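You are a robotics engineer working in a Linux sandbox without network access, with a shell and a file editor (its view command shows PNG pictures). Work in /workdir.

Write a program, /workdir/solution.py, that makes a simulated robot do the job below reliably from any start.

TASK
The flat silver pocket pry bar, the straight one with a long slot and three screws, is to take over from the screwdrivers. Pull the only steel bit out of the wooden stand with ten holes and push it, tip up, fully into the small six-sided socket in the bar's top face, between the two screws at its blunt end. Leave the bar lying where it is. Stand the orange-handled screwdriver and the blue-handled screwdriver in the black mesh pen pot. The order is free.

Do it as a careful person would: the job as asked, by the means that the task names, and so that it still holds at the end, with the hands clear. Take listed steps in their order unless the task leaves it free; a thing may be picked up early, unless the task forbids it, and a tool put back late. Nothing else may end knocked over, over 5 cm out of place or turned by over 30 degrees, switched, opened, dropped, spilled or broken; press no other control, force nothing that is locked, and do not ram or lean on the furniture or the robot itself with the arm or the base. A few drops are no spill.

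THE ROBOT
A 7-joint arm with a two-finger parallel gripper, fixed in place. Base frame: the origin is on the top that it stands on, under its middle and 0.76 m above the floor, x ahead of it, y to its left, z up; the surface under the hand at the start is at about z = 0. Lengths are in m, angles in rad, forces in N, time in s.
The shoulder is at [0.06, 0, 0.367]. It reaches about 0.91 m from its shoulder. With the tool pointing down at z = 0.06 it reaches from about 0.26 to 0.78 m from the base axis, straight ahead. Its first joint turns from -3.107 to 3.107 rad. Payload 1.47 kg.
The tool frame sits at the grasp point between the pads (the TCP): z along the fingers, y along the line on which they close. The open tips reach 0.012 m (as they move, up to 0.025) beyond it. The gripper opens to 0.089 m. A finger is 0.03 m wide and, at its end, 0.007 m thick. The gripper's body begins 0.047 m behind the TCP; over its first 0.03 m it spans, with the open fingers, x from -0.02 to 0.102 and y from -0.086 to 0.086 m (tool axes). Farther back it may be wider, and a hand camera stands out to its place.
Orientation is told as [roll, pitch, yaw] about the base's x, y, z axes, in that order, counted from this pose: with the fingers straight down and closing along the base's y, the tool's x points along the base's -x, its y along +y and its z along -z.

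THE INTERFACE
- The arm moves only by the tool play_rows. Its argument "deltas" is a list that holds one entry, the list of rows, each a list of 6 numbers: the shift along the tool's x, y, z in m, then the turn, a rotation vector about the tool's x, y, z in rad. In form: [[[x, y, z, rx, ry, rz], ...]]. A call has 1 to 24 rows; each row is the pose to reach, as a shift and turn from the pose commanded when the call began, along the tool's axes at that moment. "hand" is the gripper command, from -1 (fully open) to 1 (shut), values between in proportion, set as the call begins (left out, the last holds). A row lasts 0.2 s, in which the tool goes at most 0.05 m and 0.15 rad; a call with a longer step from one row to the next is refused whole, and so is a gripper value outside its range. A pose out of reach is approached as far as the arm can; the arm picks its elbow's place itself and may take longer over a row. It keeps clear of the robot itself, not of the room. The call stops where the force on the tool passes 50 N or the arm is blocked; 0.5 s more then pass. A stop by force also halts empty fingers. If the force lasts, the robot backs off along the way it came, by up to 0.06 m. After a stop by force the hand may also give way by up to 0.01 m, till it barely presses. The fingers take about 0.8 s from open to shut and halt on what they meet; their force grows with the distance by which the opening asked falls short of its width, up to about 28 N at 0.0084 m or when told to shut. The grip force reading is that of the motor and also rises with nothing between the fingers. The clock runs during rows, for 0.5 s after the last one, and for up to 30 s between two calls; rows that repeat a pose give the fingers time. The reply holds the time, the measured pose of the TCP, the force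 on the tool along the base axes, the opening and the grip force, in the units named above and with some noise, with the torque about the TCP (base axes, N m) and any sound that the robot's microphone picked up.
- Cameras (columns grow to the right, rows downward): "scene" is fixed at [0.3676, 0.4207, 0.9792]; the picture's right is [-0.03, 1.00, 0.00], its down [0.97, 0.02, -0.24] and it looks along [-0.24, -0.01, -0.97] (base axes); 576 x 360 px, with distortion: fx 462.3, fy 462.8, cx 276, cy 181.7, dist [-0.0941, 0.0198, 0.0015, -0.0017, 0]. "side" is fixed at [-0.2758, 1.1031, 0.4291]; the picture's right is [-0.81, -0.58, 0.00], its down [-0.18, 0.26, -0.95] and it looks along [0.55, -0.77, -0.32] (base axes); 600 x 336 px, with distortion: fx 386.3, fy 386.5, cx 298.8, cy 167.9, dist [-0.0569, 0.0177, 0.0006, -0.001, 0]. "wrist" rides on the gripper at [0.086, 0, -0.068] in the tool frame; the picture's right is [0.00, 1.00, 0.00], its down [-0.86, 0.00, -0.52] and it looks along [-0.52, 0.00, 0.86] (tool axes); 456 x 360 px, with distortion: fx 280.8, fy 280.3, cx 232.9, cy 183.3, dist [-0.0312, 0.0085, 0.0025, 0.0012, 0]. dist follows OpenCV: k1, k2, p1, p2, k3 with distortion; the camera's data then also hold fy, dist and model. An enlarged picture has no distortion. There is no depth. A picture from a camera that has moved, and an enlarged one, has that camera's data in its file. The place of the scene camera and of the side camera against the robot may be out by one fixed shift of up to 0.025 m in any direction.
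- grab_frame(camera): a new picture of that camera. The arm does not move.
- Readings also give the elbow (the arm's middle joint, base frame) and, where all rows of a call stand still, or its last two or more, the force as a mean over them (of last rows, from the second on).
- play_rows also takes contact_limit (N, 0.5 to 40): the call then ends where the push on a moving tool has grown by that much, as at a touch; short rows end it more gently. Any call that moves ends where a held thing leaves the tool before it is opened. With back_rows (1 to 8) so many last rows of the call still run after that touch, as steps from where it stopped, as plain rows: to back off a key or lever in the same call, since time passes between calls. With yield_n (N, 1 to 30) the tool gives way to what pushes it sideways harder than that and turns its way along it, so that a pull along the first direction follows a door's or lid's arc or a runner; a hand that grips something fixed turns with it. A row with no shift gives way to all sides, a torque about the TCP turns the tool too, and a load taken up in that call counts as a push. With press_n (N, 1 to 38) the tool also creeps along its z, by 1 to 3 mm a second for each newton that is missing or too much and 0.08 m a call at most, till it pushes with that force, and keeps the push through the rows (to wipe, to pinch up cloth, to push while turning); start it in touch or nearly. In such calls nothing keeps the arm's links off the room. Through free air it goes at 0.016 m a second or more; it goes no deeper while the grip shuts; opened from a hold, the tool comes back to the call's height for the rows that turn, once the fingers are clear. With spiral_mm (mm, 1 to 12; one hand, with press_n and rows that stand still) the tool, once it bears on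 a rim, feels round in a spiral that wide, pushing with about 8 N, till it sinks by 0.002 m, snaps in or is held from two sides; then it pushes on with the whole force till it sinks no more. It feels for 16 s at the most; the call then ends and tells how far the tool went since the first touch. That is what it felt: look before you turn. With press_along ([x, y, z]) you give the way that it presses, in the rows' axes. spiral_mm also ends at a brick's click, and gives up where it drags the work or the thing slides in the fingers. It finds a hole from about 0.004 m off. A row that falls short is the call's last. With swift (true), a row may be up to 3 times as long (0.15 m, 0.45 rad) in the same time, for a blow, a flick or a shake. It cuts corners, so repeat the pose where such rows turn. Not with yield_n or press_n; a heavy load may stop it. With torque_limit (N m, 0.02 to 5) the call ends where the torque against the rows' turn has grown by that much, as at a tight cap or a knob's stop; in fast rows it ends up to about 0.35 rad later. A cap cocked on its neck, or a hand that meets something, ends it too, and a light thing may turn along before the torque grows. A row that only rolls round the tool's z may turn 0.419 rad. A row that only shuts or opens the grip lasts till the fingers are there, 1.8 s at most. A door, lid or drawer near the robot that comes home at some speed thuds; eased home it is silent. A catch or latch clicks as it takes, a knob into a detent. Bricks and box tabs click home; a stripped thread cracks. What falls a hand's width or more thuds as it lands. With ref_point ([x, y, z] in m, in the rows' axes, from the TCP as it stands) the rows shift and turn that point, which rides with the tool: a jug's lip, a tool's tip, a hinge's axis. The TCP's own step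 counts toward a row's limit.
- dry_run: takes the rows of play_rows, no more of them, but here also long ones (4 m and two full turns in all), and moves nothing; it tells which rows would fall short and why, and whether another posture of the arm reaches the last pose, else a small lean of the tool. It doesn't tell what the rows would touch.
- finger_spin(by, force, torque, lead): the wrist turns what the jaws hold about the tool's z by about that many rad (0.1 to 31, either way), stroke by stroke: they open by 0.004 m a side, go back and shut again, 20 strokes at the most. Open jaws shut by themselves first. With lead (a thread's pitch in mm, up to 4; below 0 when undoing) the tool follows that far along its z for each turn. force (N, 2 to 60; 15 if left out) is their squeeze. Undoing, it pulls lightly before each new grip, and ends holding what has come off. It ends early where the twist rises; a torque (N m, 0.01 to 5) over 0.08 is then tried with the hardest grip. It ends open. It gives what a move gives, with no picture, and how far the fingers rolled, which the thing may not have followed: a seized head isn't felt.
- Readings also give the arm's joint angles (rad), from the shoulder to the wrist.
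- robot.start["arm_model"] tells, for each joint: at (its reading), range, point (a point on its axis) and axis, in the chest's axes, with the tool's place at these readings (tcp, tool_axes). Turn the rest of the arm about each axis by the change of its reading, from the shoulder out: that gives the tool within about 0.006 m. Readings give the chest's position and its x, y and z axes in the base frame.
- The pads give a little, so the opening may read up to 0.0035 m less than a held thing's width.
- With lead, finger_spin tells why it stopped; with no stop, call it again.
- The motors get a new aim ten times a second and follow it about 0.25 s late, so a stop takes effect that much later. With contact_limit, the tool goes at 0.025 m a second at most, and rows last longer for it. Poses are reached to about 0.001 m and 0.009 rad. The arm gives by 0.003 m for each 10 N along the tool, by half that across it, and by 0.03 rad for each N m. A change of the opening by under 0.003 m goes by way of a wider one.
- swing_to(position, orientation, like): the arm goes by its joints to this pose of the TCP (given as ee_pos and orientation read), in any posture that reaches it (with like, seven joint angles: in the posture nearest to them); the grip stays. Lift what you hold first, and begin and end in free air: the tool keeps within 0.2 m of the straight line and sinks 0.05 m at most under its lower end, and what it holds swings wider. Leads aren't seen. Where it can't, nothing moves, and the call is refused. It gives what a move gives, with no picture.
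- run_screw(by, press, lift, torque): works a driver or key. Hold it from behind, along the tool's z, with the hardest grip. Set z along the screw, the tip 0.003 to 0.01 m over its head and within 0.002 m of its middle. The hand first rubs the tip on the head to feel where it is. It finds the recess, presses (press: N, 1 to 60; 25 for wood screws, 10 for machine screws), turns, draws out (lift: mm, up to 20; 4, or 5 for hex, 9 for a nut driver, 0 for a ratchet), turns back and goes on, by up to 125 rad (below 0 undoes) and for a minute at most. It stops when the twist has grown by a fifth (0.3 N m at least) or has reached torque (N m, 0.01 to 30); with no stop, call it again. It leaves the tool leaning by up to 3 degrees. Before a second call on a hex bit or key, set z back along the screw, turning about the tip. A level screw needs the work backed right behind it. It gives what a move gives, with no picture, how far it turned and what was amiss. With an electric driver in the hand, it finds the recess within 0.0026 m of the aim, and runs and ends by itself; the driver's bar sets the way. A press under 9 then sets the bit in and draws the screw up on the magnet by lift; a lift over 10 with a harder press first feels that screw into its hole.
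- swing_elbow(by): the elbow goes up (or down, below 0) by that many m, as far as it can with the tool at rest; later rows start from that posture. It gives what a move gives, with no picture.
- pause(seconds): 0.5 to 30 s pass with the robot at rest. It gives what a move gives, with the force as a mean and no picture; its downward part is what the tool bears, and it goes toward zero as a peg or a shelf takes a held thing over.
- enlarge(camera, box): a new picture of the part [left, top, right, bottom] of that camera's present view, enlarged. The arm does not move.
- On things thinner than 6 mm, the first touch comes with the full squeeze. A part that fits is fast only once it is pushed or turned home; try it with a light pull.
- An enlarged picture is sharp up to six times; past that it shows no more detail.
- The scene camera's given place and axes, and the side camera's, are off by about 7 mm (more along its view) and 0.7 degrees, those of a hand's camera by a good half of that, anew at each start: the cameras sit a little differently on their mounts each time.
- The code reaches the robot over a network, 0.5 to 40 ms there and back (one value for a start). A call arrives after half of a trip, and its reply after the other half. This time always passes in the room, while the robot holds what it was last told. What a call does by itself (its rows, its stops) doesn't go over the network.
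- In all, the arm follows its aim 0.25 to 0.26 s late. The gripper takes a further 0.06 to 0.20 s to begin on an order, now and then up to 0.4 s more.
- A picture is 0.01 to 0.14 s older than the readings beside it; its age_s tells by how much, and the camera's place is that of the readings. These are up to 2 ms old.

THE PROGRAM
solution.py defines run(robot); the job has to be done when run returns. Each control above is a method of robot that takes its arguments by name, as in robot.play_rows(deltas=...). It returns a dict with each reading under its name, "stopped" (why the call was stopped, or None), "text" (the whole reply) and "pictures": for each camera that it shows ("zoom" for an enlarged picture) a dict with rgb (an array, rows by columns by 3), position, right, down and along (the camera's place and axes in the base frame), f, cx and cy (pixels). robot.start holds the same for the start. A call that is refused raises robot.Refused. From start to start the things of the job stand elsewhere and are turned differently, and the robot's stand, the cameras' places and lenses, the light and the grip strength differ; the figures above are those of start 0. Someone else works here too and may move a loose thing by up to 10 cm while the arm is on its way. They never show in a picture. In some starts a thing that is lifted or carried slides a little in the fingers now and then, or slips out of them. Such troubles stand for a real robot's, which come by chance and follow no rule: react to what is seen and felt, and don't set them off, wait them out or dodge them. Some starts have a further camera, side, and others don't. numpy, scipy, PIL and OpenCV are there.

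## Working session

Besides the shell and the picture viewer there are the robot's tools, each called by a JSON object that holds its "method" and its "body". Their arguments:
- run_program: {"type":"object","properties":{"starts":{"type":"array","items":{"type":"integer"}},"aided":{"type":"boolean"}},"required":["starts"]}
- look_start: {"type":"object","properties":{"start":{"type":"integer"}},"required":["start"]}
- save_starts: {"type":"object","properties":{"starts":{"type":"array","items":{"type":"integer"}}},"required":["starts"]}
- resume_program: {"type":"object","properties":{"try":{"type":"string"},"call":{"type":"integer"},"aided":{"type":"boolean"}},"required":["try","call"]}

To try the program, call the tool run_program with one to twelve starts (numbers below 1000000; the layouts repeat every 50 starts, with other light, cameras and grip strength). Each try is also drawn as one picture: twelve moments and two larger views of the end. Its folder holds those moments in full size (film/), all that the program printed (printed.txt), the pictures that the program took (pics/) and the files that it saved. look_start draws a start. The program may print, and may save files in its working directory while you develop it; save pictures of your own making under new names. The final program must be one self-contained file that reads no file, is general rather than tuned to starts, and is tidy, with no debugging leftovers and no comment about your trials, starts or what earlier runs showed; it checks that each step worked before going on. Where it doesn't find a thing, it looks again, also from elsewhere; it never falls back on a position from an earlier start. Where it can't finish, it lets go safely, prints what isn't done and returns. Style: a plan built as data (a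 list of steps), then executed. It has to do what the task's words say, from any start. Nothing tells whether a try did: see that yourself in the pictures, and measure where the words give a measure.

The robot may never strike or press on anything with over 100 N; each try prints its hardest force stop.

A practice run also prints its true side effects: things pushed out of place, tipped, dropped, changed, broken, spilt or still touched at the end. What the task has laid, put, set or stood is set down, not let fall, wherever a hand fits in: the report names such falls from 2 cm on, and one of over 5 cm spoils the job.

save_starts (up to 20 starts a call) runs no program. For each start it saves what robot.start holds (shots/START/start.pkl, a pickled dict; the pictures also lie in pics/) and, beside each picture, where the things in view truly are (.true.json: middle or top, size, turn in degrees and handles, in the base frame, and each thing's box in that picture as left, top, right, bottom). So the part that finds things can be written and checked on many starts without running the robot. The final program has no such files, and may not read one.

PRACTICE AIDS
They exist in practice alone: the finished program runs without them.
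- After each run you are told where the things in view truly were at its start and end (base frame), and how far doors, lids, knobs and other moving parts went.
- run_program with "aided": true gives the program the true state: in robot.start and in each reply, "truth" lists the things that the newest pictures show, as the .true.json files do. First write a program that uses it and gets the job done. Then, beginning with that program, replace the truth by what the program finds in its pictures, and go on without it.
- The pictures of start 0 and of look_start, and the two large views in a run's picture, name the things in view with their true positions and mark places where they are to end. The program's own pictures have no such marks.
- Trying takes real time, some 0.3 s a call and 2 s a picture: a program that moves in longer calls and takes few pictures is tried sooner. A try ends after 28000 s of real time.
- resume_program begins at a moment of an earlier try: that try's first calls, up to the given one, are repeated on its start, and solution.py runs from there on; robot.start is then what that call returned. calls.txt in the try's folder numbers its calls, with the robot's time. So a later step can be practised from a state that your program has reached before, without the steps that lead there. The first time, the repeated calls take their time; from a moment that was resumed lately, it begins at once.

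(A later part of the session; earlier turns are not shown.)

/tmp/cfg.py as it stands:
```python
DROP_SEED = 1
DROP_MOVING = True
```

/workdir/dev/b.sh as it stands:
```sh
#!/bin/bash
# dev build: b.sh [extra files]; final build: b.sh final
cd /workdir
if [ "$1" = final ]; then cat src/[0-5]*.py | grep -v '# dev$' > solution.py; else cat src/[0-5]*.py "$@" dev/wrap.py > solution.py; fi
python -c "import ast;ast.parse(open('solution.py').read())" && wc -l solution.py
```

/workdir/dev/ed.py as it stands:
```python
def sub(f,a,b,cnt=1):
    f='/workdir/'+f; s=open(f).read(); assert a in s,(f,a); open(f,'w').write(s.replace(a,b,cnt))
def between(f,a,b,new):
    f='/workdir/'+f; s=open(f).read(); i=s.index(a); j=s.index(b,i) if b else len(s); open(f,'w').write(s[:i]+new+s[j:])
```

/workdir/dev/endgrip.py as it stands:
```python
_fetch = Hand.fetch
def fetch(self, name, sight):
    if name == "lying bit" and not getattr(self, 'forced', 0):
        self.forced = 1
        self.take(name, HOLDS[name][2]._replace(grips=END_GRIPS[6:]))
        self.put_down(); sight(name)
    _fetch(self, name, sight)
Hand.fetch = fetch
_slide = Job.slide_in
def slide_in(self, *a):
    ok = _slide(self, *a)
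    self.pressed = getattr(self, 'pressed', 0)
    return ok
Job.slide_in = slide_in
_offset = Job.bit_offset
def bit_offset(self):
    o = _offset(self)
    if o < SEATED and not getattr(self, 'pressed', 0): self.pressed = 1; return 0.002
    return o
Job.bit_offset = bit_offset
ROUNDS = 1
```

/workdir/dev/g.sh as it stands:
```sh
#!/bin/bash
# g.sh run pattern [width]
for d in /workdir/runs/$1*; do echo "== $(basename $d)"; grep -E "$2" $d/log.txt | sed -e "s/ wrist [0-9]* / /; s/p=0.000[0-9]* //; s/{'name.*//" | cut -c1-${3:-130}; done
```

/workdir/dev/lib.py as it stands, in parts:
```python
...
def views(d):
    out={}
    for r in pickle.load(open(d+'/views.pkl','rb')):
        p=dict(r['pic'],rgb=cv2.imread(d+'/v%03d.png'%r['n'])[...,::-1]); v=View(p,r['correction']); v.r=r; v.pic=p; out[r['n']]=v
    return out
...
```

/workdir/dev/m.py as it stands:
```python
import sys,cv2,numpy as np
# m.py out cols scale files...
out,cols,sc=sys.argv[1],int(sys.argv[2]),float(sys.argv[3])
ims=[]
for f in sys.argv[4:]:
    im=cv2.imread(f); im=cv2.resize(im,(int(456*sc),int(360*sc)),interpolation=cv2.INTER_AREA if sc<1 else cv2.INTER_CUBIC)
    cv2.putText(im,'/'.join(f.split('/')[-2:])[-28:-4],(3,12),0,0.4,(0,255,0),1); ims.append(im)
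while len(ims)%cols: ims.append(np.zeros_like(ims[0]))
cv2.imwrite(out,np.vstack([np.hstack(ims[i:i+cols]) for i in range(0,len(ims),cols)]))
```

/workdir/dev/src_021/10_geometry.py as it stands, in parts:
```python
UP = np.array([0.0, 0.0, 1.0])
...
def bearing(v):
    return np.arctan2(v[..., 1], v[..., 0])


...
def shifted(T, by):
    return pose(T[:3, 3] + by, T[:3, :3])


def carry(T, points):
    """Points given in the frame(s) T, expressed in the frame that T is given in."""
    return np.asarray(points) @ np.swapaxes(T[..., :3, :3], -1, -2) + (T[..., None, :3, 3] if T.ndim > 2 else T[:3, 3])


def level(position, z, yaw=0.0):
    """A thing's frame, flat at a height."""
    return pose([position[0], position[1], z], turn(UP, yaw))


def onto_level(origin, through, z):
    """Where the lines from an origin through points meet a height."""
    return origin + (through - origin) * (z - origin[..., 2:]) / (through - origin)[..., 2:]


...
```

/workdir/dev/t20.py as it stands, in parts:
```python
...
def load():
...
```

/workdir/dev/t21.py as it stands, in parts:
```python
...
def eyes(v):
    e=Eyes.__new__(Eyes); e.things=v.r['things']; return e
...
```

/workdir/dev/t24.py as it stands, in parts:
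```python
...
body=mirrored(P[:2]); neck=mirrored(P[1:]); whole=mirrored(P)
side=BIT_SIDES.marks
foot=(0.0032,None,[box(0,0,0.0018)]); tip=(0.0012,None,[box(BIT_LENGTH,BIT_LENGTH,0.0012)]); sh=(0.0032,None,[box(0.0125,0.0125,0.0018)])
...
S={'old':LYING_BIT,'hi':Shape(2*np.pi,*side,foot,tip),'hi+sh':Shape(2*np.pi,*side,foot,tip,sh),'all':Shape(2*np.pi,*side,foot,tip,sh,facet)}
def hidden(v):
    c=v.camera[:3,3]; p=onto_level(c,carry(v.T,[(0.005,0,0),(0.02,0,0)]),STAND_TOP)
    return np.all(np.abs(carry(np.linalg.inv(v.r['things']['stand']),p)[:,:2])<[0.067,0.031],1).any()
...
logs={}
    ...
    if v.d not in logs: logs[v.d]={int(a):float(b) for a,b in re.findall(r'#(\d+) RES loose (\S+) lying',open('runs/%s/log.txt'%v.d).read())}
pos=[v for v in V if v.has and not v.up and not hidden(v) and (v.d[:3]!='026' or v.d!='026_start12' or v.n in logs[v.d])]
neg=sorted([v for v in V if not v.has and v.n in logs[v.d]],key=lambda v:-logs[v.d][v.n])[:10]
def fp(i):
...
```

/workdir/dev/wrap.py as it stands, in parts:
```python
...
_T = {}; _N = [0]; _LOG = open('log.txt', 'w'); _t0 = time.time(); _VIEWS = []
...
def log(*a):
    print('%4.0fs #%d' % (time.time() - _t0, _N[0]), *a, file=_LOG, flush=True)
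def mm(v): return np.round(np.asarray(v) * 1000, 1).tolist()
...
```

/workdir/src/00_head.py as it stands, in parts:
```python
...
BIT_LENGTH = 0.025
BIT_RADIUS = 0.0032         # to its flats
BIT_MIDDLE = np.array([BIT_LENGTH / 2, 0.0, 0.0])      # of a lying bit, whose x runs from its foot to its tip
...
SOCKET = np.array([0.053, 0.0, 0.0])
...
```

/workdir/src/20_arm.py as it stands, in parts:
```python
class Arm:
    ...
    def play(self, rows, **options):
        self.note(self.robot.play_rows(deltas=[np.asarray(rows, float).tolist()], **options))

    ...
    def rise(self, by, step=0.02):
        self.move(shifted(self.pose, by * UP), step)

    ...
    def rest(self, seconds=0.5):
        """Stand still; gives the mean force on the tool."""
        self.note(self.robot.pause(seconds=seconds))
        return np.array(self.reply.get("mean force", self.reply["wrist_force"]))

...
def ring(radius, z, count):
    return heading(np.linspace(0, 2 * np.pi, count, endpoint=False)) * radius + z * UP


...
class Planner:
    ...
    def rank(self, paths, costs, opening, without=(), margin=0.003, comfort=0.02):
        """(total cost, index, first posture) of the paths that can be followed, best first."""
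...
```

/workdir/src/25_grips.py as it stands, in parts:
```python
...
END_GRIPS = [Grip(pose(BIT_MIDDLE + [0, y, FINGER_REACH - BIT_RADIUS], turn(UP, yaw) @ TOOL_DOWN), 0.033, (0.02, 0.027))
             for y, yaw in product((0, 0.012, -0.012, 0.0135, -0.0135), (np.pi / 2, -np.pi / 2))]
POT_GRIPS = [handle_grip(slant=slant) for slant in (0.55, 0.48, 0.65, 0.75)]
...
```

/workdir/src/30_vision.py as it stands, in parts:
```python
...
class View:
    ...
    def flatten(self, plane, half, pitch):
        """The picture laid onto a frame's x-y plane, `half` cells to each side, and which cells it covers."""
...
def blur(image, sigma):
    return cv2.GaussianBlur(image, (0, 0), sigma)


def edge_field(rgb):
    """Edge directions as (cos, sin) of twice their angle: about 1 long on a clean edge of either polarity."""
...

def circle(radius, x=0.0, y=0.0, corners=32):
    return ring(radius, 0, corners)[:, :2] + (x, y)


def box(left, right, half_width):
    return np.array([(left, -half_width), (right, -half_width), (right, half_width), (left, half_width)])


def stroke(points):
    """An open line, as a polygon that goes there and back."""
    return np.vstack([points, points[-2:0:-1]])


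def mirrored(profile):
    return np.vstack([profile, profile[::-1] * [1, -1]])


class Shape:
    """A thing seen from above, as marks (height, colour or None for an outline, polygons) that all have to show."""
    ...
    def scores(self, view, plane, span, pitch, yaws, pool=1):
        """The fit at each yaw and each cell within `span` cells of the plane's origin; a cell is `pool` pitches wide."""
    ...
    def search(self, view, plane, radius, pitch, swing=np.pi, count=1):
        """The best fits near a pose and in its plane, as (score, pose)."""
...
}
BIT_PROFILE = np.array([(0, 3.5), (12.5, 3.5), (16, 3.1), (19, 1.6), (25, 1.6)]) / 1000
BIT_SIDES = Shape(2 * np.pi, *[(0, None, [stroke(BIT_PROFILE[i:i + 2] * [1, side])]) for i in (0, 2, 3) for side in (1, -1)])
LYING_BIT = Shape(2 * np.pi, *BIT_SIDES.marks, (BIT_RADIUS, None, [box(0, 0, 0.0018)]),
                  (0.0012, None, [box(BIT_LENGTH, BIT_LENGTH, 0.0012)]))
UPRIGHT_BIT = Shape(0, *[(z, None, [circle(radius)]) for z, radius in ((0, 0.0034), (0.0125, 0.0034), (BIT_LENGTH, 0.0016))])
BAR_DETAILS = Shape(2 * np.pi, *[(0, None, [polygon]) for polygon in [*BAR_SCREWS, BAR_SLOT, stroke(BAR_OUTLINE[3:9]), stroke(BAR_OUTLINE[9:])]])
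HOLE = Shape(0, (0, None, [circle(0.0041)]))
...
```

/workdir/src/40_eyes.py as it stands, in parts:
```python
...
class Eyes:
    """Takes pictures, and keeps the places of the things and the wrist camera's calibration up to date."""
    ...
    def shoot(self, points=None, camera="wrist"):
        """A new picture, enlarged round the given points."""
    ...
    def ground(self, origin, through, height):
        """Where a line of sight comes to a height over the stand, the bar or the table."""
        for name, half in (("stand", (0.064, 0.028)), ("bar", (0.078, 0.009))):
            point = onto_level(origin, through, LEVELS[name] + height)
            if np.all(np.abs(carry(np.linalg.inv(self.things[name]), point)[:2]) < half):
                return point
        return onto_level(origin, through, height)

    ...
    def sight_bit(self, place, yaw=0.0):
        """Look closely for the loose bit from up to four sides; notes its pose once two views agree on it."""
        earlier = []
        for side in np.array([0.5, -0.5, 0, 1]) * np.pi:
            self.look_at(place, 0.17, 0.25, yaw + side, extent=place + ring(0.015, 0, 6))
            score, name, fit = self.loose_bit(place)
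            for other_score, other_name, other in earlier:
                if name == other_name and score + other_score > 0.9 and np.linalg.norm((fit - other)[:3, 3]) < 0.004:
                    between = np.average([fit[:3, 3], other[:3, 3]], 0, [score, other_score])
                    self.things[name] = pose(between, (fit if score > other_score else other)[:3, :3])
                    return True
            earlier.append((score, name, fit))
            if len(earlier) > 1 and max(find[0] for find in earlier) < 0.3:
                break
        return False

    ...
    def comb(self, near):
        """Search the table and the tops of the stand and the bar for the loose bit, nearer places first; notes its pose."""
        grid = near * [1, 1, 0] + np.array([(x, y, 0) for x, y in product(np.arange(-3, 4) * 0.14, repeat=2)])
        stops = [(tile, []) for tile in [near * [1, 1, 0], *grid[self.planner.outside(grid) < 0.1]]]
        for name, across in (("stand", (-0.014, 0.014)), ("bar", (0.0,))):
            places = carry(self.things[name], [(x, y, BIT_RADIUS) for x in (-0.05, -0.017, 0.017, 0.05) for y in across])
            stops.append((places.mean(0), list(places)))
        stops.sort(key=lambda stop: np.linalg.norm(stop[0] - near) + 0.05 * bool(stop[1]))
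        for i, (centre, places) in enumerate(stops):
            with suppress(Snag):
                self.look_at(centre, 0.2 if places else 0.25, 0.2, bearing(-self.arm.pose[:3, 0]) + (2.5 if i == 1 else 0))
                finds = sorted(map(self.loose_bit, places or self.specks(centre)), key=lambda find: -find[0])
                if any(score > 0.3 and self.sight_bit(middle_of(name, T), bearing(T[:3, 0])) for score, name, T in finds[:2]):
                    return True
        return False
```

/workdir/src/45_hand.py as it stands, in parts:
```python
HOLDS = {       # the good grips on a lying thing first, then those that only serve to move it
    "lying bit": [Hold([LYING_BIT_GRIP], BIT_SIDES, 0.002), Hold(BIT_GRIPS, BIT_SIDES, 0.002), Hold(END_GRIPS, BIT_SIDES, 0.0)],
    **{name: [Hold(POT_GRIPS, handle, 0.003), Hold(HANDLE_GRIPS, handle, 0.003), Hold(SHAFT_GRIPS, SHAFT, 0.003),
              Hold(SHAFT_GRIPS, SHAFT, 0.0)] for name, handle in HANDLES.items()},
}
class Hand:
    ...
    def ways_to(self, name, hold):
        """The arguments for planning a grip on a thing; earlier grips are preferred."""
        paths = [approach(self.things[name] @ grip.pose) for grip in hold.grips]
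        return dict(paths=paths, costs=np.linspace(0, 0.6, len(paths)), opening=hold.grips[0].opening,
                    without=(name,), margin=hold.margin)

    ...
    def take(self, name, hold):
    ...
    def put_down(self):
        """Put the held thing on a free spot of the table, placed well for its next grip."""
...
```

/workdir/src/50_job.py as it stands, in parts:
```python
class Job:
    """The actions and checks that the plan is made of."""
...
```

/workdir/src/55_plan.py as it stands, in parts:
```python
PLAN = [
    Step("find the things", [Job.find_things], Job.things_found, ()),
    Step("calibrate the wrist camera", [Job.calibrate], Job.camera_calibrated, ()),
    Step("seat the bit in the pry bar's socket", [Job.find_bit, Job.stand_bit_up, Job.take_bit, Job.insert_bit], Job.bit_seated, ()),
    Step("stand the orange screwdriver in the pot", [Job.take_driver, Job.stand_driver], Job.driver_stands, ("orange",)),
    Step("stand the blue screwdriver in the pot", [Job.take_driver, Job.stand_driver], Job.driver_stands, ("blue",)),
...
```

```bash
cd /workdir; dev/g.sh 027_start3 'RES|SNAG|BIT_SIDES|contact_limit.: 2.5|hand.: 1.0' 128 | sed -n '5,40p'; dev/g.sh 027_start10 'RES|SNAG|BIT_SIDES' 120 | tail -9;  dev/g.sh 027_start13 'RES|SNAG|heard' 120 | head -8; python - <<'E'
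import pickle
for r in pickle.load(open('/workdir/runs/027_start13/views.pkl','rb')):
    for t in r['truth'] or []:
        if 'fifteen' in t['name'] and r['n']>20: print(r['n'],t['centre'],t['foot_top_z'],end='; ')
E
```

```text
  83s #21    play_rows {'hand': 1.0} t=67.5 [138.9, 540.5, 80.2] w=0.0 F [0.22, 0.13, 0.12] 
  83s #21 SNAG the upright bit slipped out of the fingers
 113s #30 RES loose 0.46 lying bit [169.8, 452.8, 3.2] true [0.17, 0.452, 0.003] [-0.002, 0.008]
 117s #31 RES loose 0.29 lying bit [28.7, 607.2, 3.2] true [0.17, 0.452, 0.003] [-0.002, 0.008]
 121s #32 RES loose 0.26 lying bit [73.4, 585.7, 3.2] true [0.17, 0.452, 0.003] [-0.002, 0.008]
 128s #33 RES loose 0.88 lying bit [169.2, 452.4, 3.2] true [0.17, 0.452, 0.003] [-0.002, 0.008]
 137s #34 RES loose 0.33 lying bit [166.5, 451.4, 3.2] true [0.17, 0.452, 0.003] [-0.002, 0.008]
 143s #35 S BIT_SIDES r=0.006 | 0.88 [173.2, 440.2, 3.2] 107.0
 145s #35    play_rows {'contact_limit': 2.5} t=125.8 [155.7, 447.6, 25.0] w=30.1 F [-0.1, -0.9, 0.6] stopped in row 7: the forc
 146s #35    play_rows {'hand': 1.0} t=128.1 [156.7, 447.8, 26.1] w=0.1 F [0.03, -0.11, -0.05] 
 146s #35 SNAG the fingers did not get the lying bit
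 162s #38 RES loose 0.24 upright bit [167.3, 467.9, 12.5] true [0.187, 0.386, 0.003] [-0.002, 0.008]
 171s #39 RES loose 0.25 upright bit [172.1, 446.3, 12.5] true [0.187, 0.386, 0.003] [-0.002, 0.008]
 171s #39 SNAG the bit is not where it was
 188s #46 RES loose 0.21 upright bit [227.0, 512.3, 12.5] true [0.187, 0.386, 0.003] [-0.002, 0.008]
 192s #47 RES loose 0.38 lying bit [183.6, 386.7, 3.2] true [0.187, 0.386, 0.003] [-0.002, 0.008]
 196s #48 RES loose 0.24 upright bit [308.9, 423.8, 12.5] true [0.187, 0.386, 0.003] [-0.002, 0.008]
 203s #49 RES loose 0.90 lying bit [186.5, 386.5, 3.2] true [0.187, 0.386, 0.003] [-0.002, 0.008]
 210s #50 RES loose 0.49 lying bit [183.9, 385.3, 3.2] true [0.187, 0.386, 0.003] [-0.002, 0.008]
 215s #51 S BIT_SIDES r=0.006 | 0.56 [189.0, 378.4, 3.2] 106.6
 217s #51    play_rows {'contact_limit': 2.5} t=199.5 [183.9, 396.2, 25.2] w=12.1 F [0.4, 0.0, 1.7] stopped in row 7: the force 
 218s #51    play_rows {'hand': 1.0} t=201.7 [183.9, 396.2, 25.2] w=7.3 F [-0.1, 0.2, 0.14] 
 225s #51 SNAG a swing was stopped: the held thing left the tool; the commanded pose is now the measured one
 137s #36 RES loose 0.75 lying bit [136.5, 579.5, 3.2] true [0.137, 0.58, 0.003] [-0.002, 0.008]
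 145s #37 RES loose 0.46 lying bit [134.9, 582.1, 3.2] true [0.137, 0.58, 0.003] [-0.002, 0.008]
 151s #38 RES loose 0.46 lying bit [136.6, 579.5, 3.2] true [0.137, 0.58, 0.003] [-0.002, 0.008]
 152s #38 SNAG no clear way to the lying bit
 171s #41 RES loose 0.73 lying bit [136.5, 579.5, 3.2] true [0.137, 0.58, 0.003] [-0.002, 0.008]
 178s #42 RES loose 0.51 lying bit [134.8, 582.5, 3.2] true [0.137, 0.58, 0.003] [-0.002, 0.008]
 184s #43 RES loose 0.46 lying bit [136.8, 578.8, 3.2] true [0.137, 0.58, 0.003] [-0.002, 0.008]
 188s #44 S BIT_SIDES r=0.006 | 0.52 [119.5, 569.8, 3.2] 29.5
 188s #44 SNAG the lying bit is not where it was
== 027_start13
  97s #27 RES drop at 0.7611003615892946 [135.3, 478.8, 81.7]
  99s #27 SNAG the upright bit slipped out of the fingers
 137s #37 RES loose 0.36 lying bit [116.2, 352.9, 22.2] true [0.082, 0.418, 0.022] [0.017, 0.027]
 142s #38 RES loose 0.32 lying bit [87.9, 354.5, 22.2] true [0.082, 0.418, 0.022] [0.017, 0.027]
 146s #39 RES loose 0.37 lying bit [106.5, 372.1, 22.2] true [0.082, 0.418, 0.022] [0.017, 0.027]
 151s #40 RES loose 0.40 lying bit [80.0, 372.4, 22.2] true [0.082, 0.418, 0.022] [0.017, 0.027]
 156s #41 RES loose 0.33 lying bit [106.8, 418.8, 22.2] true [0.082, 0.418, 0.022] [0.017, 0.027]
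22 [0.082, 0.4, 0.023] [0.01, 0.035]; 23 [0.082, 0.4, 0.023] [0.01, 0.035]; 24 [0.082, 0.4, 0.023] [0.01, 0.035]; 25 [0.082, 0.4, 0.023] [0.01, 0.035]; 26 [0.082, 0.4, 0.023] [0.01, 0.035]; 27 [0.082, 0.4, 0.023] [0.01, 0.036]; 28 [0.082, 0.418, 0.022] [0.017, 0.027]; 30 [0.082, 0.418, 0.022] [0.017, 0.027]; 31 [0.082, 0.418, 0.022] [0.017, 0.027]; 32 [0.082, 0.418, 0.022] [0.017, 0.027]; 33 [0.082, 0.418, 0.022] [0.017, 0.027]; 34 [0.082, 0.418, 0.022] [0.017, 0.027]; 35 [0.082, 0.418, 0.022] [0.017, 0.027]; 36 [0.082, 0.418, 0.022] [0.017, 0.027]; 40 [0.082, 0.418, 0.022] [0.017, 0.027]; 41 [0.082, 0.418, 0.022] [0.017, 0.027]; 42 [0.082, 0.418, 0.022] [0.017, 0.027]; 43 [0.082, 0.418, 0.022] [0.017, 0.027]; 45 [0.082, 0.418, 0.022] [0.017, 0.027]; 46 [0.082, 0.418, 0.022] [0.017, 0.027]; 47 [0.082, 0.418, 0.022] [0.017, 0.027]; 48 [0.082, 0.418, 0.022] [0.017, 0.027]; 54 [0.082, 0.418, 0.022] [0.017, 0.027]; 62 [0.082, 0.418, 0.022] [0.017, 0.027]; 90 [0.082, 0.418, 0.022] [0.017, 0.027]; 143 [0.082, 0.418, 0.022] [0.017, 0.027]; 145 [0.082, 0.418, 0.022] [0.017, 0.027]; 146 [0.082, 0.418, 0.022] [0.017, 0.027]; 147 [0.082, 0.418, 0.022] [0.017, 0.027]; 148 [0.082, 0.418, 0.022] [0.017, 0.027]; 149 [0.082, 0.418, 0.022] [0.017, 0.027]; 150 [0.082, 0.418, 0.022] [0.017, 0.027]; 151 [0.082, 0.418, 0.022] [0.017, 0.027]; 155 [0.082, 0.418, 0.022] [0.017, 0.027]; 156 [0.082, 0.418, 0.022] [0.017, 0.027]; 157 [0.082, 0.418, 0.022] [0.017, 0.027]; 158 [0.082, 0.418, 0.022] [0.017, 0.027]; 169 [0.082, 0.418, 0.022] [0.017, 0.027]; 173 [0.082, 0.418, 0.022] [0.017, 0.027]; 177 [0.082, 0.418, 0.022] [0.017, 0.027]; 189 [0.082, 0.418, 0.022] [0.017, 0.027]; 193 [0.082, 0.418, 0.022] [0.017, 0.027]; 203 [0.082, 0.418, 0.022] [0.017, 0.027]; 
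```

```bash
cd /workdir; dev/g.sh 027_start13 'RES loose' 200 | awk '{x=$8; y=$9; gsub(/[\[,]/,"",x); gsub(/,/,"",y); if ((x-82)^2+(y-418)^2<300) printf "%s %s%s(%.1f,%.1f) ", $2, $5, substr($6,1,1), x-82, y-418}'; d=runs/027_start; python dev/m.py /tmp/a.png 5 0.6 ${d}13/v0{28,42,43,47,48}.png ${d}3/v03{3,4,5}.png ${d}3/v051.png ${d}10/v044.png
```

```text
#42 0.45l(0.4,1.0) #45 0.44l(0.5,0.0) #47 0.43l(-0.7,0.3) #48 0.33l(1.8,0.5) 
```

View /tmp/a.png

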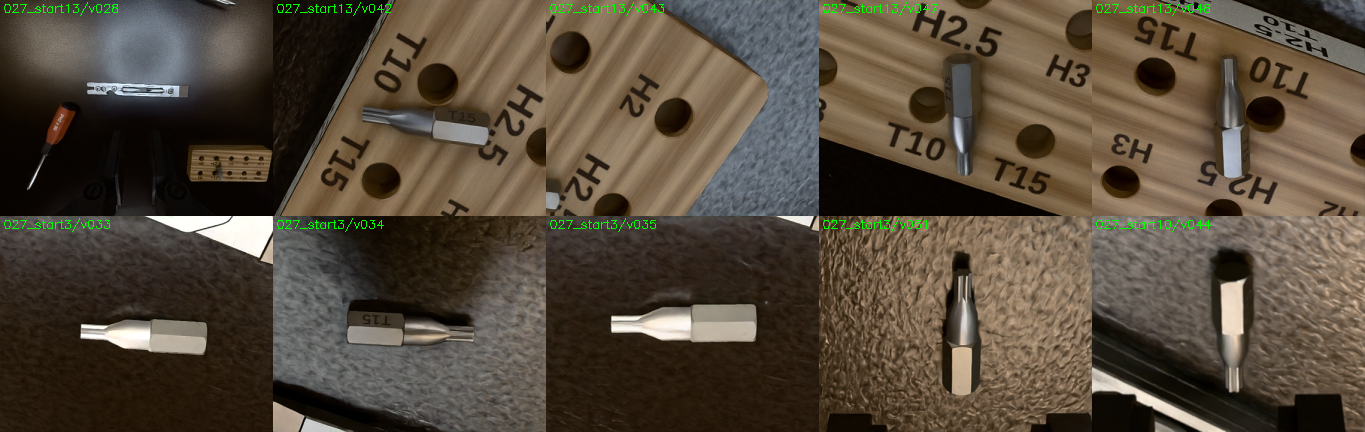

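```bash
cd /workdir; python - <<'E'
import sys; sys.path.insert(0,'dev')
from ed import *
f='src/30_vision.py'
sub(f,'def circle(','''def greyer(rgb):
    """How much bluer than its surroundings a place is: on wood, steel is."""
    share = blur(rgb[..., 2], 1) / (blur(rgb.sum(2), 1) + 40)
    return np.tanh((share - blur(share, 15)) / 0.06)


def circle(''')
sub(f,'UPRIGHT_BIT = ','''BIT_ON_WOOD = Shape(2 * np.pi, *LYING_BIT.marks, *[(0, greyer, [mirrored(part)]) for part in (BIT_PROFILE[:2], BIT_PROFILE[1:])])
UPRIGHT_BIT = ''')
E
cat > dev/t25.py <<'E'
from t20 import *
import re, multiprocessing as mp
cv2.setNumThreads(1)
V=[v for v in load() if not v.wide and v.d in('027_start13',) and v.n<66]
def fn(i):
    v=V[i]; e=Eyes.__new__(Eyes); e.things=v.r['things']; g=e.ground(v.camera[:3,3],v.mid,BIT_RADIUS)
    if g[2]<0.02: return ''
    r=[s.search(v,level(g,g[2]),0.018,0.0005)[0] for s in (LYING_BIT,BIT_ON_WOOD)]
    return ' '.join('%.2f%s'%(s,'*'*int(np.linalg.norm((T-v.T)[:3,3])<0.004)) for s,T in r)+' | '
with mp.Pool(2) as p: print(''.join(p.map(fn,range(len(V)))))
for d in sorted(glob.glob('runs/02[5-7]*')):
    for n,v in views(d).items():
        if v.r['caller']=='shows' and 'lying bit' in v.r['things']:
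            T=v.r['things']['lying bit']; t=[t for t in v.r['truth'] or [] if t['name']==B]
            if t and np.linalg.norm(t[0]['centre']-carry(T,BIT_MIDDLE))<0.01:
                s,F=LYING_BIT.search(v,T,0.006,0.0007,0.04)[0]; print('%.2f/%.1f'%(s,1000*np.linalg.norm((F-T)[:3,3])),end=' ')
E
python dev/t25.py; echo; for d in 025_start4 026_start0 026_start9 027_start3; do echo $d $(grep -A12 -E 'S (BIT_SIDES|LYING_BIT) .*r=0.006' runs/$d/log.txt | grep -oE "w=[0-7]\.[0-9]|^--"); done
```

```text
0.34 0.31 | 0.35 0.29 | 0.35 0.29 | 0.41 0.28 | 0.33 0.29 | 0.40 0.40 | 0.33 0.27 | 0.32 0.24 | 0.45 0.44 | 0.28* 0.31 | 0.42 0.44 | 0.34 0.37 | 0.31 0.32 | 0.34 0.30 | 0.35 0.28 | 0.38 0.26 | 0.35 0.32 | 0.34 0.37 | 0.33 0.20 | 
0.60/0.7 0.46/1.0 0.69/0.8 0.53/1.7 0.48/0.6 0.65/1.5 0.38/1.3 0.81/1.5 0.34/4.9 
025_start4 w=6.2 w=6.2 w=6.2 w=6.2 w=0.0 w=0.0 -- w=7.0 w=7.0 w=7.0 w=7.0 w=7.0 w=7.0 w=7.0
026_start0 -- w=7.2 w=7.2 w=7.2 w=7.2 w=7.2 w=7.2 w=7.2 w=7.2
026_start9 w=6.2 w=6.2 w=6.2 w=6.2 w=6.2 w=6.2 -- w=6.5 w=6.5 w=6.5 w=6.5 w=6.5 w=6.5 w=6.5 w=6.5
027_start3 w=0.1 w=0.1 w=0.1 -- w=7.3 w=7.3 w=7.3 w=7.3 w=0.2 w=0.2
```

```bash
cd /workdir; cat > /tmp/t.py <<'E'
import sys; sys.path.insert(0,'dev')
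from t20 import *
V={(v.d,v.n):v for v in load()}; ims=[]
for k in (('027_start13',42),('027_start13',47),('027_start13',48),('027_start3',34)):
    v=V[k]; s,T=LYING_BIT.search(v,v.T,0.003,0.0004,0.3)[0]
    print(k,v.t['yaw'],'%.2f'%s,mm((T-v.T)[:3,3]),'%.0f'%np.degrees(bearing(T[:3,0])),[round(float(Shape(1,m).scores(v,T,0,0.0004,[0.0]).max()),2) for m in BIT_ON_WOOD.marks])
    P=T@level([0.0125,0],0); rgb,_=v.flatten(P,160,0.0001); im=np.clip(rgb[...,::-1]*1.3,0,255).astype(np.uint8).copy()
    for z,c,polys in LYING_BIT.marks:
        for p in polys:
            q=onto_level(v.camera[:3,3],carry(T,np.c_[p,np.full(len(p),z)]),T[2,3]); cv2.polylines(im,[np.rint(carry(np.linalg.inv(P),q)[:,:2]/0.0001+160).astype(np.int32)],True,(0,255,0),1)
    ims.append(im[80:240])
cv2.imwrite('/tmp/a.png',np.hstack(ims))
E
python /tmp/t.py
```

```text
('027_start13', 42) -158.0 0.43 [0.5, 0.2, 0.0] -158 [0.53, 0.32, 0.59, 0.29, 0.61, 0.71, 0.52, 0.27, 0.45, 0.59]
('027_start13', 47) -158.0 0.33 [1.0, -1.3, 0.0] -162 [0.52, 0.29, 0.57, 0.66, 0.45, 0.45, 0.64, 0.02, 0.35, 0.46]
('027_start13', 48) -158.0 0.30 [0.4, 0.2, 0.0] -160 [0.2, 0.29, 0.18, 0.43, 0.67, 0.29, 0.29, 0.34, 0.34, 0.73]
('027_start3', 34) 106.0 0.45 [0.2, 0.6, 0.0] 115 [0.45, 0.53, 0.43, 0.14, 0.42, 0.66, 0.75, 0.57, 0.17, 0.02]
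```

View /tmp/a.png

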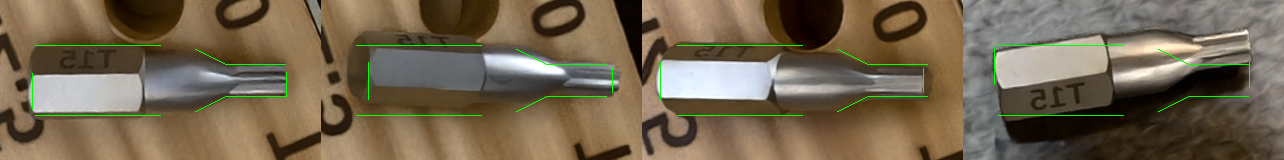

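```bash
cd /workdir; python - <<'E'
import sys; sys.path.insert(0,'dev')
from ed import *
between('dev/t24.py',"side=BIT","def hidden","""Q=np.array([(0,3.55),(11,3.55),(14.5,2.9),(20,1.7),(25,1.7)])/1000
def two(a,z=0): return [(z,None,[stroke(a*[1,s])]) for s in (1,-1)]
body,taper,tips=two(Q[:2]),two(Q[2:4]),two(Q[3:])
foot=(0.0032,None,[box(0,0,0.0018)]); tip=(0.0012,None,[box(BIT_LENGTH,BIT_LENGTH,0.0012)]); sh=(0.0032,None,[box(0.011,0.011,0.0018)])
facet=two(np.array([(0,0.00183),(0.011,0.00183)]),0.0032)
def both(m): return (m[0][0],None,m[0][2]+m[1][2])
S={'A':Shape(2*np.pi,*body,*taper,*tips,foot,tip),'B':Shape(2*np.pi,*facet,*taper,*tips,foot,tip,sh),
   'C':Shape(2*np.pi,both(body),both(facet),*taper,both(tips),foot,tip,sh),'D':Shape(2*np.pi,both(body),both(facet),both(taper),both(tips),foot,tip,sh)}
""")
sub('dev/t24.py',"(v.d[:3]!='026' or v.d!='026_start12' or v.n in logs[v.d])]","(v.d!='026_start12' or v.n%3==0)]")
sub('dev/t24.py',"if not v.has and v.n in","if not v.has and np.linalg.norm((v.mid-v.t['centre'])[:2])>0.05 and v.n in")
E
time python dev/t24.py | head -5
```

```text
48 10
A pos pct 10/25/50/75 [0.38 0.43 0.56 0.7 ] flipped wins 5 err [0.8 2.4] neg [0.51 0.5  0.48 0.47 0.46] above neg 0.67
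B pos pct 10/25/50/75 [0.31 0.37 0.42 0.51] flipped wins 6 err [0.8 1.3] neg [0.35 0.34 0.33 0.32 0.3 ] above neg 0.79
C pos pct 10/25/50/75 [0.28 0.34 0.4  0.5 ] flipped wins 3 err [0.8 1.3] neg [0.32 0.32 0.32 0.31 0.3 ] above neg 0.77
D pos pct 10/25/50/75 [0.27 0.32 0.38 0.49] flipped wins 2 err [0.8 1.3] neg [0.34 0.29 0.29 0.29 0.28] above neg 0.62
real	2m57.767s
user	5m16.889s
sys	0m1.815s
```

```bash
cd /workdir; sed '/^def fp/,$d' dev/t24.py > dev/t26.py; cat >> dev/t26.py <<'E'
base=Shape(2*np.pi,*facet,*taper,*tips,foot,tip)
F=[(v,*base.search(v,v.T,0.002,0.0004,0.1)[0]) for v in pos]
def ev(m): return [float(Shape(1,m).scores(v,T,0,0.0004,[0.0]).max()) for v,s,T in F]
def show(n,m): print(n,np.percentile(ev(m),[15,50]).round(2),end='; ')
for i,m in enumerate(base.marks): show(i,m)
print()
for x in (10,10.5,11,11.5,12,12.5): show('sh%g'%x,(0.0032,None,[box(x/1e3,x/1e3,0.0018)]))
print()
for a in ((14,3.0,20,1.7),(15,2.9,20,1.7),(15,2.7,19.5,1.6),(15,3.1,20,1.8),(16,2.7,20,1.6),(12,3.1,15,3.0)): show(a,both(two(np.array(a).reshape(2,2)/1e3)))
print()
for r in (1.3,1.5,1.7,1.9): show(r,both(two(np.array([(20.5,r),(25,r)])/1e3)))
print(); print(np.percentile([s for v,s,T in F],[10,25,50,75]).round(2))
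E
python dev/t26.py
```

```text
0 [0.65 0.86]; 1 [0.65 0.85]; 2 [0.43 0.62]; 3 [0.34 0.58]; 4 [0.4  0.77]; 5 [0.55 0.86]; 6 [0.44 0.61]; 7 [0.26 0.45]; 
sh10 [0.02 0.02]; sh10.5 [0.02 0.02]; sh11 [0.02 0.02]; sh11.5 [0.02 0.02]; sh12 [0.02 0.02]; sh12.5 [0.02 0.02]; 
(14, 3.0, 20, 1.7) [0.43 0.59]; (15, 2.9, 20, 1.7) [0.42 0.58]; (15, 2.7, 19.5, 1.6) [0.44 0.58]; (15, 3.1, 20, 1.8) [0.39 0.56]; (16, 2.7, 20, 1.6) [0.42 0.63]; (12, 3.1, 15, 3.0) [0.31 0.57]; 
1.3 [0.36 0.59]; 1.5 [0.54 0.8 ]; 1.7 [0.51 0.79]; 1.9 [0.35 0.66]; 
[0.44 0.49 0.59 0.7 ]
```

```bash
cd /workdir; cat > /tmp/t.py <<'E'
import sys; sys.path.insert(0,'dev')
from t20 import *
V={(v.d,v.n):v for v in load()}
for k in (('027_start13',42),('027_start3',33)):
    v=V[k]; s,T=LYING_BIT.search(v,v.T,0.003,0.0004,0.3)[0]
    rgb,_=v.flatten(shifted(T,0.0032*UP),70,0.0004); print(np.round(edge_field(rgb)[67:74,66:136:2,0].mean(0),1).tolist())
    print([round(float(Shape(1,(0.0032,None,[box(x,x,0.0018)])).scores(v,T,0,0.0004,[0.0]).max()),2) for x in np.arange(0.009,0.013,0.0004)])
E
python /tmp/t.py
```

```text
[0.30000001192092896, 0.10000000149011612, 0.6000000238418579, -0.10000000149011612, -0.10000000149011612, -0.10000000149011612, -0.10000000149011612, -0.10000000149011612, -0.10000000149011612, -0.10000000149011612, -0.10000000149011612, -0.10000000149011612, -0.10000000149011612, -0.10000000149011612, -0.10000000149011612, 0.4000000059604645, -0.4000000059604645, -0.5, -0.4000000059604645, -0.4000000059604645, -0.30000001192092896, -0.30000001192092896, -0.30000001192092896, -0.4000000059604645, -0.5, -0.5, -0.20000000298023224, -0.10000000149011612, -0.4000000059604645, -0.5, -0.5, -0.4000000059604645, -0.5, 0.0, 0.4000000059604645]
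[0.02, 0.02, 0.02, 0.07, 0.17, 0.02, 0.02, 0.02, 0.02, 0.02]
[-0.0, 0.6000000238418579, 0.8999999761581421, -0.0, -0.0, -0.0, -0.0, -0.0, -0.0, -0.0, -0.0, -0.0, -0.0, -0.0, -0.0, -0.0, 0.4000000059604645, -0.10000000149011612, -0.10000000149011612, -0.10000000149011612, -0.10000000149011612, -0.10000000149011612, -0.10000000149011612, -0.10000000149011612, -0.20000000298023224, -0.30000001192092896, -0.30000001192092896, -0.4000000059604645, -0.4000000059604645, -0.4000000059604645, -0.4000000059604645, -0.4000000059604645, -0.4000000059604645, 0.30000001192092896, 0.20000000298023224]
[0.02, 0.02, 0.02, 0.02, 0.05, 0.26, 0.18, 0.02, 0.02, 0.02]
```

```bash
cd /workdir; python - <<'E'
import sys; sys.path.insert(0,'dev')
from ed import *
between('dev/t24.py',"S={'A'","def hidden","""Q[3:,1]=0.0016; taper,tips=two(Q[2:4]),two(Q[3:])
S={'E':Shape(2*np.pi,*facet,*taper,*tips,foot,tip),'F':Shape(2*np.pi,*facet,both(body),*taper,*tips,foot,tip),'G':Shape(2*np.pi,*facet,*body,*taper,*tips,foot,tip)}
""")
sub('dev/t24.py','[:10]\ndef','[:14]\ndef')
E
time python dev/t24.py | head -4
```

```text
48 14
E pos pct 10/25/50/75 [0.44 0.51 0.62 0.71] flipped wins 4 err [0.8 1.3] neg [0.5  0.48 0.45 0.44 0.43] above neg 0.77
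F pos pct 10/25/50/75 [0.44 0.5  0.61 0.71] flipped wins 2 err [0.8 1.4] neg [0.45 0.43 0.41 0.4  0.4 ] above neg 0.88
G pos pct 10/25/50/75 [0.41 0.5  0.61 0.72] flipped wins 1 err [0.8 1.3] neg [0.45 0.43 0.41 0.39 0.39] above neg 0.81
real	2m56.199s
user	5m14.015s
sys	0m1.747s
```

```bash
cd /workdir; python - <<'E'
import sys; sys.path.insert(0,'dev')
from ed import *
f='src/30_vision.py'
between(f,'def greyer','def circle(','')
between(f,'BIT_PROFILE = ','BAR_DETAILS = ','''BIT_EDGES = [(BIT_RADIUS, [(0, 0.00183), (0.011, 0.00183)]), (0, [(0.0145, 0.0029), (0.02, 0.0016)]),
             (0, [(0.02, 0.0016), (BIT_LENGTH, 0.0016)])]       # of the top flat, the taper and the tip, with their heights
LYING_BIT = Shape(2 * np.pi, *[(z, None, [np.array(edge) * [1, side]]) for z, edge in BIT_EDGES for side in (1, -1)],
                  (0, None, [np.array([(0, y), (0.011, y)]) for y in (0.00355, -0.00355)]),
                  (BIT_RADIUS, None, [box(0, 0, 0.0018)]), (0.0012, None, [box(BIT_LENGTH, BIT_LENGTH, 0.0012)]))
UPRIGHT_BIT = Shape(0, *[(z, None, [circle(radius)]) for z, radius in ((0, 0.0034), (0.011, 0.0034), (BIT_LENGTH, 0.0016))])
''')
sub('src/45_hand.py','BIT_SIDES, 0.','LYING_BIT, 0.',3)
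f='src/40_eyes.py'
sub(f,'[score, other_score])','[score ** 3, other_score ** 3])')
sub(f,'any(score > 0.3 and','any(score > 0.33 and')
sub(f,'for find in earlier) < 0.3:','for find in earlier) < 0.36:')
sub('src/25_grips.py','(0, 0.012, -0.012, 0.0135, -0.0135)','(0, 0.009, -0.009, 0.0115, -0.0115, 0.013, -0.013)')
sub('dev/endgrip.py','''        self.take(name, HOLDS[name][2]._replace(grips=END_GRIPS[6:]))
        self.put_down(); sight(name)''','''        hold = HOLDS[name][2]._replace(grips=END_GRIPS[10:])
        if self.planner.rank(**self.ways_to(name, hold)):
            self.take(name, hold); self.put_down(); sight(name)''')
sub('dev/endgrip.py','ROUNDS = 1','ROUNDS = 1\nTRIES = 5')
E
dev/b.sh /tmp/cfg.py dev/drop.py dev/endgrip.py
```

```text
1518 solution.py
```

{"method": "run_program", "body": {"starts": [3,10,13], "aided": true}}

```text
start 3: the program ran to its end; ended at 329 s after 209 calls; force stops 0; side effects: none; picture: runs/028_start3/film.png
truly, at the start (base frame, m): pry bar side socket top [0.207, 0.553, 0.003], turned -92.0 degrees; cross screwdriver middle [0.141, 0.645, 0.011], turned -76.0 degrees; pen pot middle [0.334, 0.254, 0.049], turned -167.0 degrees; flat screwdriver middle [0.363, 0.432, 0.011], turned 117.0 degrees; threadlocker cap middle [0.535, 0.17, 0.067], turned -80.0 degrees; threadlocker stick middle [0.535, 0.17, 0.034], turned -80.0 degrees; wristwatch middle [0.475, 0.36, 0.005], turned -93.0 degrees; torch middle [0.565, 0.37, 0.022], turned -86.0 degrees
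truly, at the end (base frame, m): size fifteen star bit middle [0.208, 0.554, 0.015], turned -21.0 degrees; pry bar side socket top [0.208, 0.554, 0.003], turned -92.0 degrees; cross screwdriver middle [0.141, 0.645, 0.011], turned -76.0 degrees; pen pot middle [0.334, 0.254, 0.049], turned -167.0 degrees; flat screwdriver middle [0.363, 0.432, 0.011], turned 117.0 degrees; socket-end screw middle [0.208, 0.563, 0.007], turned -92.0 degrees; notch screw middle [0.208, 0.538, 0.007], turned -92.0 degrees; pry bar cover plate middle [0.206, 0.514, 0.008], turned -92.0 degrees; flat bit middle [0.206, 0.513, 0.006], turned -92.0 degrees; pocket pry bar middle [0.206, 0.502, 0.004], turned -92.0 degrees; cross bit middle [0.205, 0.478, 0.006], turned -92.0 degrees; tip-end screw middle [0.204, 0.453, 0.007], turned -92.0 degrees; bit stand middle [0.084, 0.35, 0.01], turned -90.0 degrees; bunch of keys middle [0.495, 0.54, 0.003], turned -60.0 degrees; wristwatch middle [0.475, 0.36, 0.005], turned -93.0 degrees; wallet middle [0.525, 0.67, 0.009], turned -83.0 degrees
seat the bit in the pry bar's socket: the upright bit slipped out of the fingers
real 328s, 52 pictures

start 10: the program ran to its end; ended at 322 s after 206 calls; force stops 0; side effects: none; picture: runs/028_start10/film.png
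truly, at the start (base frame, m): pry bar side socket top [0.164, 0.653, 0.003], turned -92.0 degrees; cross screwdriver middle [0.161, 0.794, 0.011], turned 47.0 degrees; pen pot middle [0.285, 0.446, 0.049], turned 59.0 degrees; flat screwdriver middle [0.316, 0.614, 0.011], turned 83.0 degrees; threadlocker cap middle [0.535, 0.27, 0.067], turned -80.0 degrees; threadlocker stick middle [0.535, 0.27, 0.034], turned -80.0 degrees; wristwatch middle [0.431, 0.46, 0.005], turned -93.0 degrees; torch middle [0.521, 0.47, 0.022], turned -86.0 degrees; magnetic bit handle middle [0.244, 0.115, 0.011], turned 1.0 degrees
truly, at the end (base frame, m): size fifteen star bit middle [0.164, 0.655, 0.015], turned -19.0 degrees; pry bar side socket top [0.164, 0.655, 0.003], turned -90.0 degrees; cross screwdriver middle [0.161, 0.794, 0.011], turned 47.0 degrees; pen pot middle [0.288, 0.446, 0.049], turned 56.0 degrees; flat screwdriver middle [0.316, 0.614, 0.011], turned 83.0 degrees; socket-end screw middle [0.164, 0.663, 0.007], turned -90.0 degrees; notch screw middle [0.165, 0.638, 0.007], turned -90.0 degrees; pry bar cover plate middle [0.164, 0.614, 0.008], turned -90.0 degrees; flat bit middle [0.164, 0.613, 0.006], turned -90.0 degrees; pocket pry bar middle [0.164, 0.602, 0.004], turned -90.0 degrees; cross bit middle [0.164, 0.578, 0.006], turned -90.0 degrees; tip-end screw middle [0.164, 0.553, 0.007], turned -90.0 degrees; bit stand middle [0.042, 0.45, 0.01], turned -90.0 degrees; bunch of keys middle [0.451, 0.64, 0.003], turned -60.0 degrees; wristwatch middle [0.431, 0.46, 0.005], turned -93.0 degrees; wallet middle [0.481, 0.77, 0.009], turned -83.0 degrees
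seat the bit in the pry bar's socket: the upright bit slipped out of the fingers
real 335s, 54 pictures

start 13: the program ran to its end; ended at 501 s after 328 calls; force stops 0; side effects: none; picture: runs/028_start13/film.png
truly, at the start (base frame, m): pry bar side socket top [0.217, 0.603, 0.003], turned -92.0 degrees; cross screwdriver middle [0.119, 0.698, 0.011], turned 150.0 degrees; pen pot middle [0.221, 0.27, 0.049], turned 142.0 degrees; flat screwdriver middle [0.355, 0.501, 0.011], turned -107.0 degrees; cross bit middle [0.214, 0.526, 0.006], turned -92.0 degrees; pry bar cover plate middle [0.216, 0.562, 0.008], turned -92.0 degrees; pocket pry bar middle [0.215, 0.55, 0.004], turned -92.0 degrees; flat bit middle [0.216, 0.561, 0.006], turned -92.0 degrees; bit stand middle [0.095, 0.4, 0.01], turned -90.0 degrees
truly, at the end (base frame, m): size fifteen star bit middle [0.216, 0.605, 0.015], turned -20.0 degrees; pry bar side socket top [0.216, 0.605, 0.003], turned -92.0 degrees; cross screwdriver middle [0.119, 0.698, 0.011], turned 150.0 degrees; pen pot middle [0.221, 0.27, 0.049], turned 142.0 degrees; flat screwdriver middle [0.355, 0.501, 0.011], turned -107.0 degrees; socket-end screw middle [0.216, 0.613, 0.007], turned -92.0 degrees; notch screw middle [0.216, 0.588, 0.007], turned -92.0 degrees; pry bar cover plate middle [0.214, 0.564, 0.008], turned -92.0 degrees; flat bit middle [0.214, 0.563, 0.006], turned -92.0 degrees; pocket pry bar middle [0.214, 0.552, 0.004], turned -92.0 degrees; cross bit middle [0.213, 0.528, 0.006], turned -92.0 degrees; tip-end screw middle [0.212, 0.503, 0.007], turned -92.0 degrees; bit stand middle [0.095, 0.4, 0.01], turned -90.0 degrees; bunch of keys middle [0.505, 0.59,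 0.003], turned -60.0 degrees; wristwatch middle [0.485, 0.41, 0.005], turned -93.0 degrees; wallet middle [0.535, 0.72, 0.009], turned -83.0 degrees
seat the bit in the pry bar's socket: the upright bit slipped out of the fingers
seat the bit in the pry bar's socket: the fingers did not get the lying bit
seat the bit in the pry bar's socket: the lying bit slipped out of the fingers
seat the bit in the pry bar's socket: the lying bit slipped out of the fingers
real 520s, 91 pictures
```

```bash
cd /workdir; cat > dev/pull.py <<'E'
_slide = Job.slide_in
def slide_in(self, mouth, ahead, foot, yaw, home):
    ok = _slide(self, mouth, ahead, foot, yaw, home)
    def state(tag):
        F = self.arm.rest(1.5); self.eyes.shoot(carry(self.things['bar'], SOCKET + ring(0.03, 0, 8)))
        g = lambda n, k: _T.get(n, {}).get(k)
        log('RES', tag, 'z %.1f' % (1000 * carry(self.arm.pose, foot)[2]), np.round(F, 2), 'bit', g('size fifteen star bit', 'centre'), g('size fifteen star bit', 'yaw'), 'socket', g('pry bar side socket', 'top'), g('pry bar side socket', 'yaw'), 'screw', g('socket-end screw', 'centre'), self.arm.reply['text'][-60:] if 'heard' in self.arm.reply['text'] else '')
    for force in (0, 25):
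        if force: self.arm.play(np.zeros((14, 6)), press_n=force); state('pressed'); self.arm.play(np.zeros((8, 6)), press_n=1)
        state('in')
        for k in range(2):
            self.arm.rise(0.0025, 0.0005); state('pull')
        self.arm.play(np.zeros((14, 6)), press_n=3)
    return ok
Job.slide_in = slide_in
PLAN[:] = PLAN[:3]
E
dev/b.sh dev/pull.py; dev/g.sh 028_start13 'RES (set|seat)|SNAG|contact_limit.: 2.5|hand.: 1.0|S LYING_BIT .*r=0.006' 125 | sed -n '7,30p'; python - <<'E'
import pickle
last=None
for r in pickle.load(open('/workdir/runs/028_start10/views.pkl','rb')):
    for t in r['truth'] or []:
        if 'pot' in t['name'] and (t['centre'],t['yaw'])!=last: last=(t['centre'],t['yaw']); print(r['n'],last)
    if any('pot' in t['name'] for t in r['truth'] or []): print(r['n'],end=' ')
E
```

```text
1487 solution.py
 172s #35    play_rows {'contact_limit': 2.5} t=131.9 [172.1, 508.5, 24.9] w=30.1 F [-1.3, 0.3, 0.6] stopped in row 9: the fo
 173s #35    play_rows {'hand': 1.0} t=134.2 [171.4, 508.2, 25.1] w=0.0 F [-0.05, 0.0, 0.13] 
 174s #35 SNAG the fingers did not get the lying bit
 200s #39 SNAG the bit is not where it was
 261s #51 S LYING_BIT r=0.006 | 0.69 [161.0, 571.4, 3.2] -102.6 err [-0.8, 0.2]
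 263s #51    play_rows {'contact_limit': 2.5} t=217.7 [159.3, 562.4, 25.3] w=11.8 F [-0.1, -0.1, -0.2] stopped in row 9: the 
 265s #51    play_rows {'hand': 1.0} t=219.9 [159.3, 562.4, 25.3] w=7.3 F [-0.03, 0.02, 0.03] 
 273s #51 SNAG the lying bit slipped out of the fingers
 343s #65 S LYING_BIT r=0.006 | 0.46 [189.6, 597.6, 3.2] 107.7 err [0.8, -0.5]
 346s #65    play_rows {'contact_limit': 2.5} t=293.9 [181.5, 619.9, 25.2] w=12.1 F [0.0, 0.6, 0.4] stopped in row 8: the for
 348s #65    play_rows {'hand': 1.0} t=296.1 [181.5, 620.2, 26.9] w=6.8 F [-0.02, -0.1, 1.6] 
 349s #65 SNAG the lying bit slipped out of the fingers
 402s #77 S LYING_BIT r=0.006 | 0.44 [179.4, 592.0, 3.2] -145.1 err [-0.1, 1.2]
 404s #77    play_rows {'contact_limit': 2.5} t=358.3 [159.6, 578.9, 25.2] w=12.2 F [0.8, -0.2, 0.5] stopped in row 6: the fo
 405s #77    play_rows {'hand': 1.0} t=360.4 [159.6, 579.2, 27.3] w=6.2 F [0.2, -0.41, 1.67] 
 415s #77    play_rows {'contact_limit': 2.5} t=374.7 [113.0, 395.3, 46.8] w=6.2 F [-0.3, -0.3, 0.6] stopped in row 22: the f
 415s #77 RES set down lying bit [-0.0, 0.5, 0.4] [-0.3, -0.3, 0.6] [0.02, -0.04, 0.02]
 442s #80    play_rows {'contact_limit': 2.5} t=412.8 [96.0, 386.8, 52.2] w=17.8 F [-0.1, -0.7, 0.4] 
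 442s #80    play_rows {'hand': 1.0} t=414.3 [95.9, 387.3, 52.3] w=6.5 F [0.24, 0.13, -0.08] 
 490s #85 RES seated 0.80 [-0.2, -0.0, 0.0] [0.003, 0.028]
 491s #85    play_rows {'hand': 1.0} t=469.3 [216.3, 604.1, 79.6] w=0.1 F [0.11, 0.15, 0.1] 
 493s #85    play_rows {'contact_limit': 2.5} t=475.1 [215.2, 599.5, 52.4] w=0.1 F [0.7, 0.5, 0.7] stopped in row 16: the for
 507s #88 RES seated 0.82 [-0.2, -0.0, 0.0] [0.003, 0.028]
 519s #91 RES seated 0.77 [-0.2, -0.0, -0.0] [0.003, 0.028]
1 ([0.285, 0.446, 0.049], 59.0)
1 2 3 4 5 6 7 8 9 10 11 12 13 14 15 16 17 18 19 20 21 22 23 24 25 26 27 28 29 30 31 32 33 34 35 36 37 38 39 40 41 ([0.288, 0.446, 0.049], 56.0)
41 42 43 44 45 46 47 48 49 50 51 52 53 54 
```

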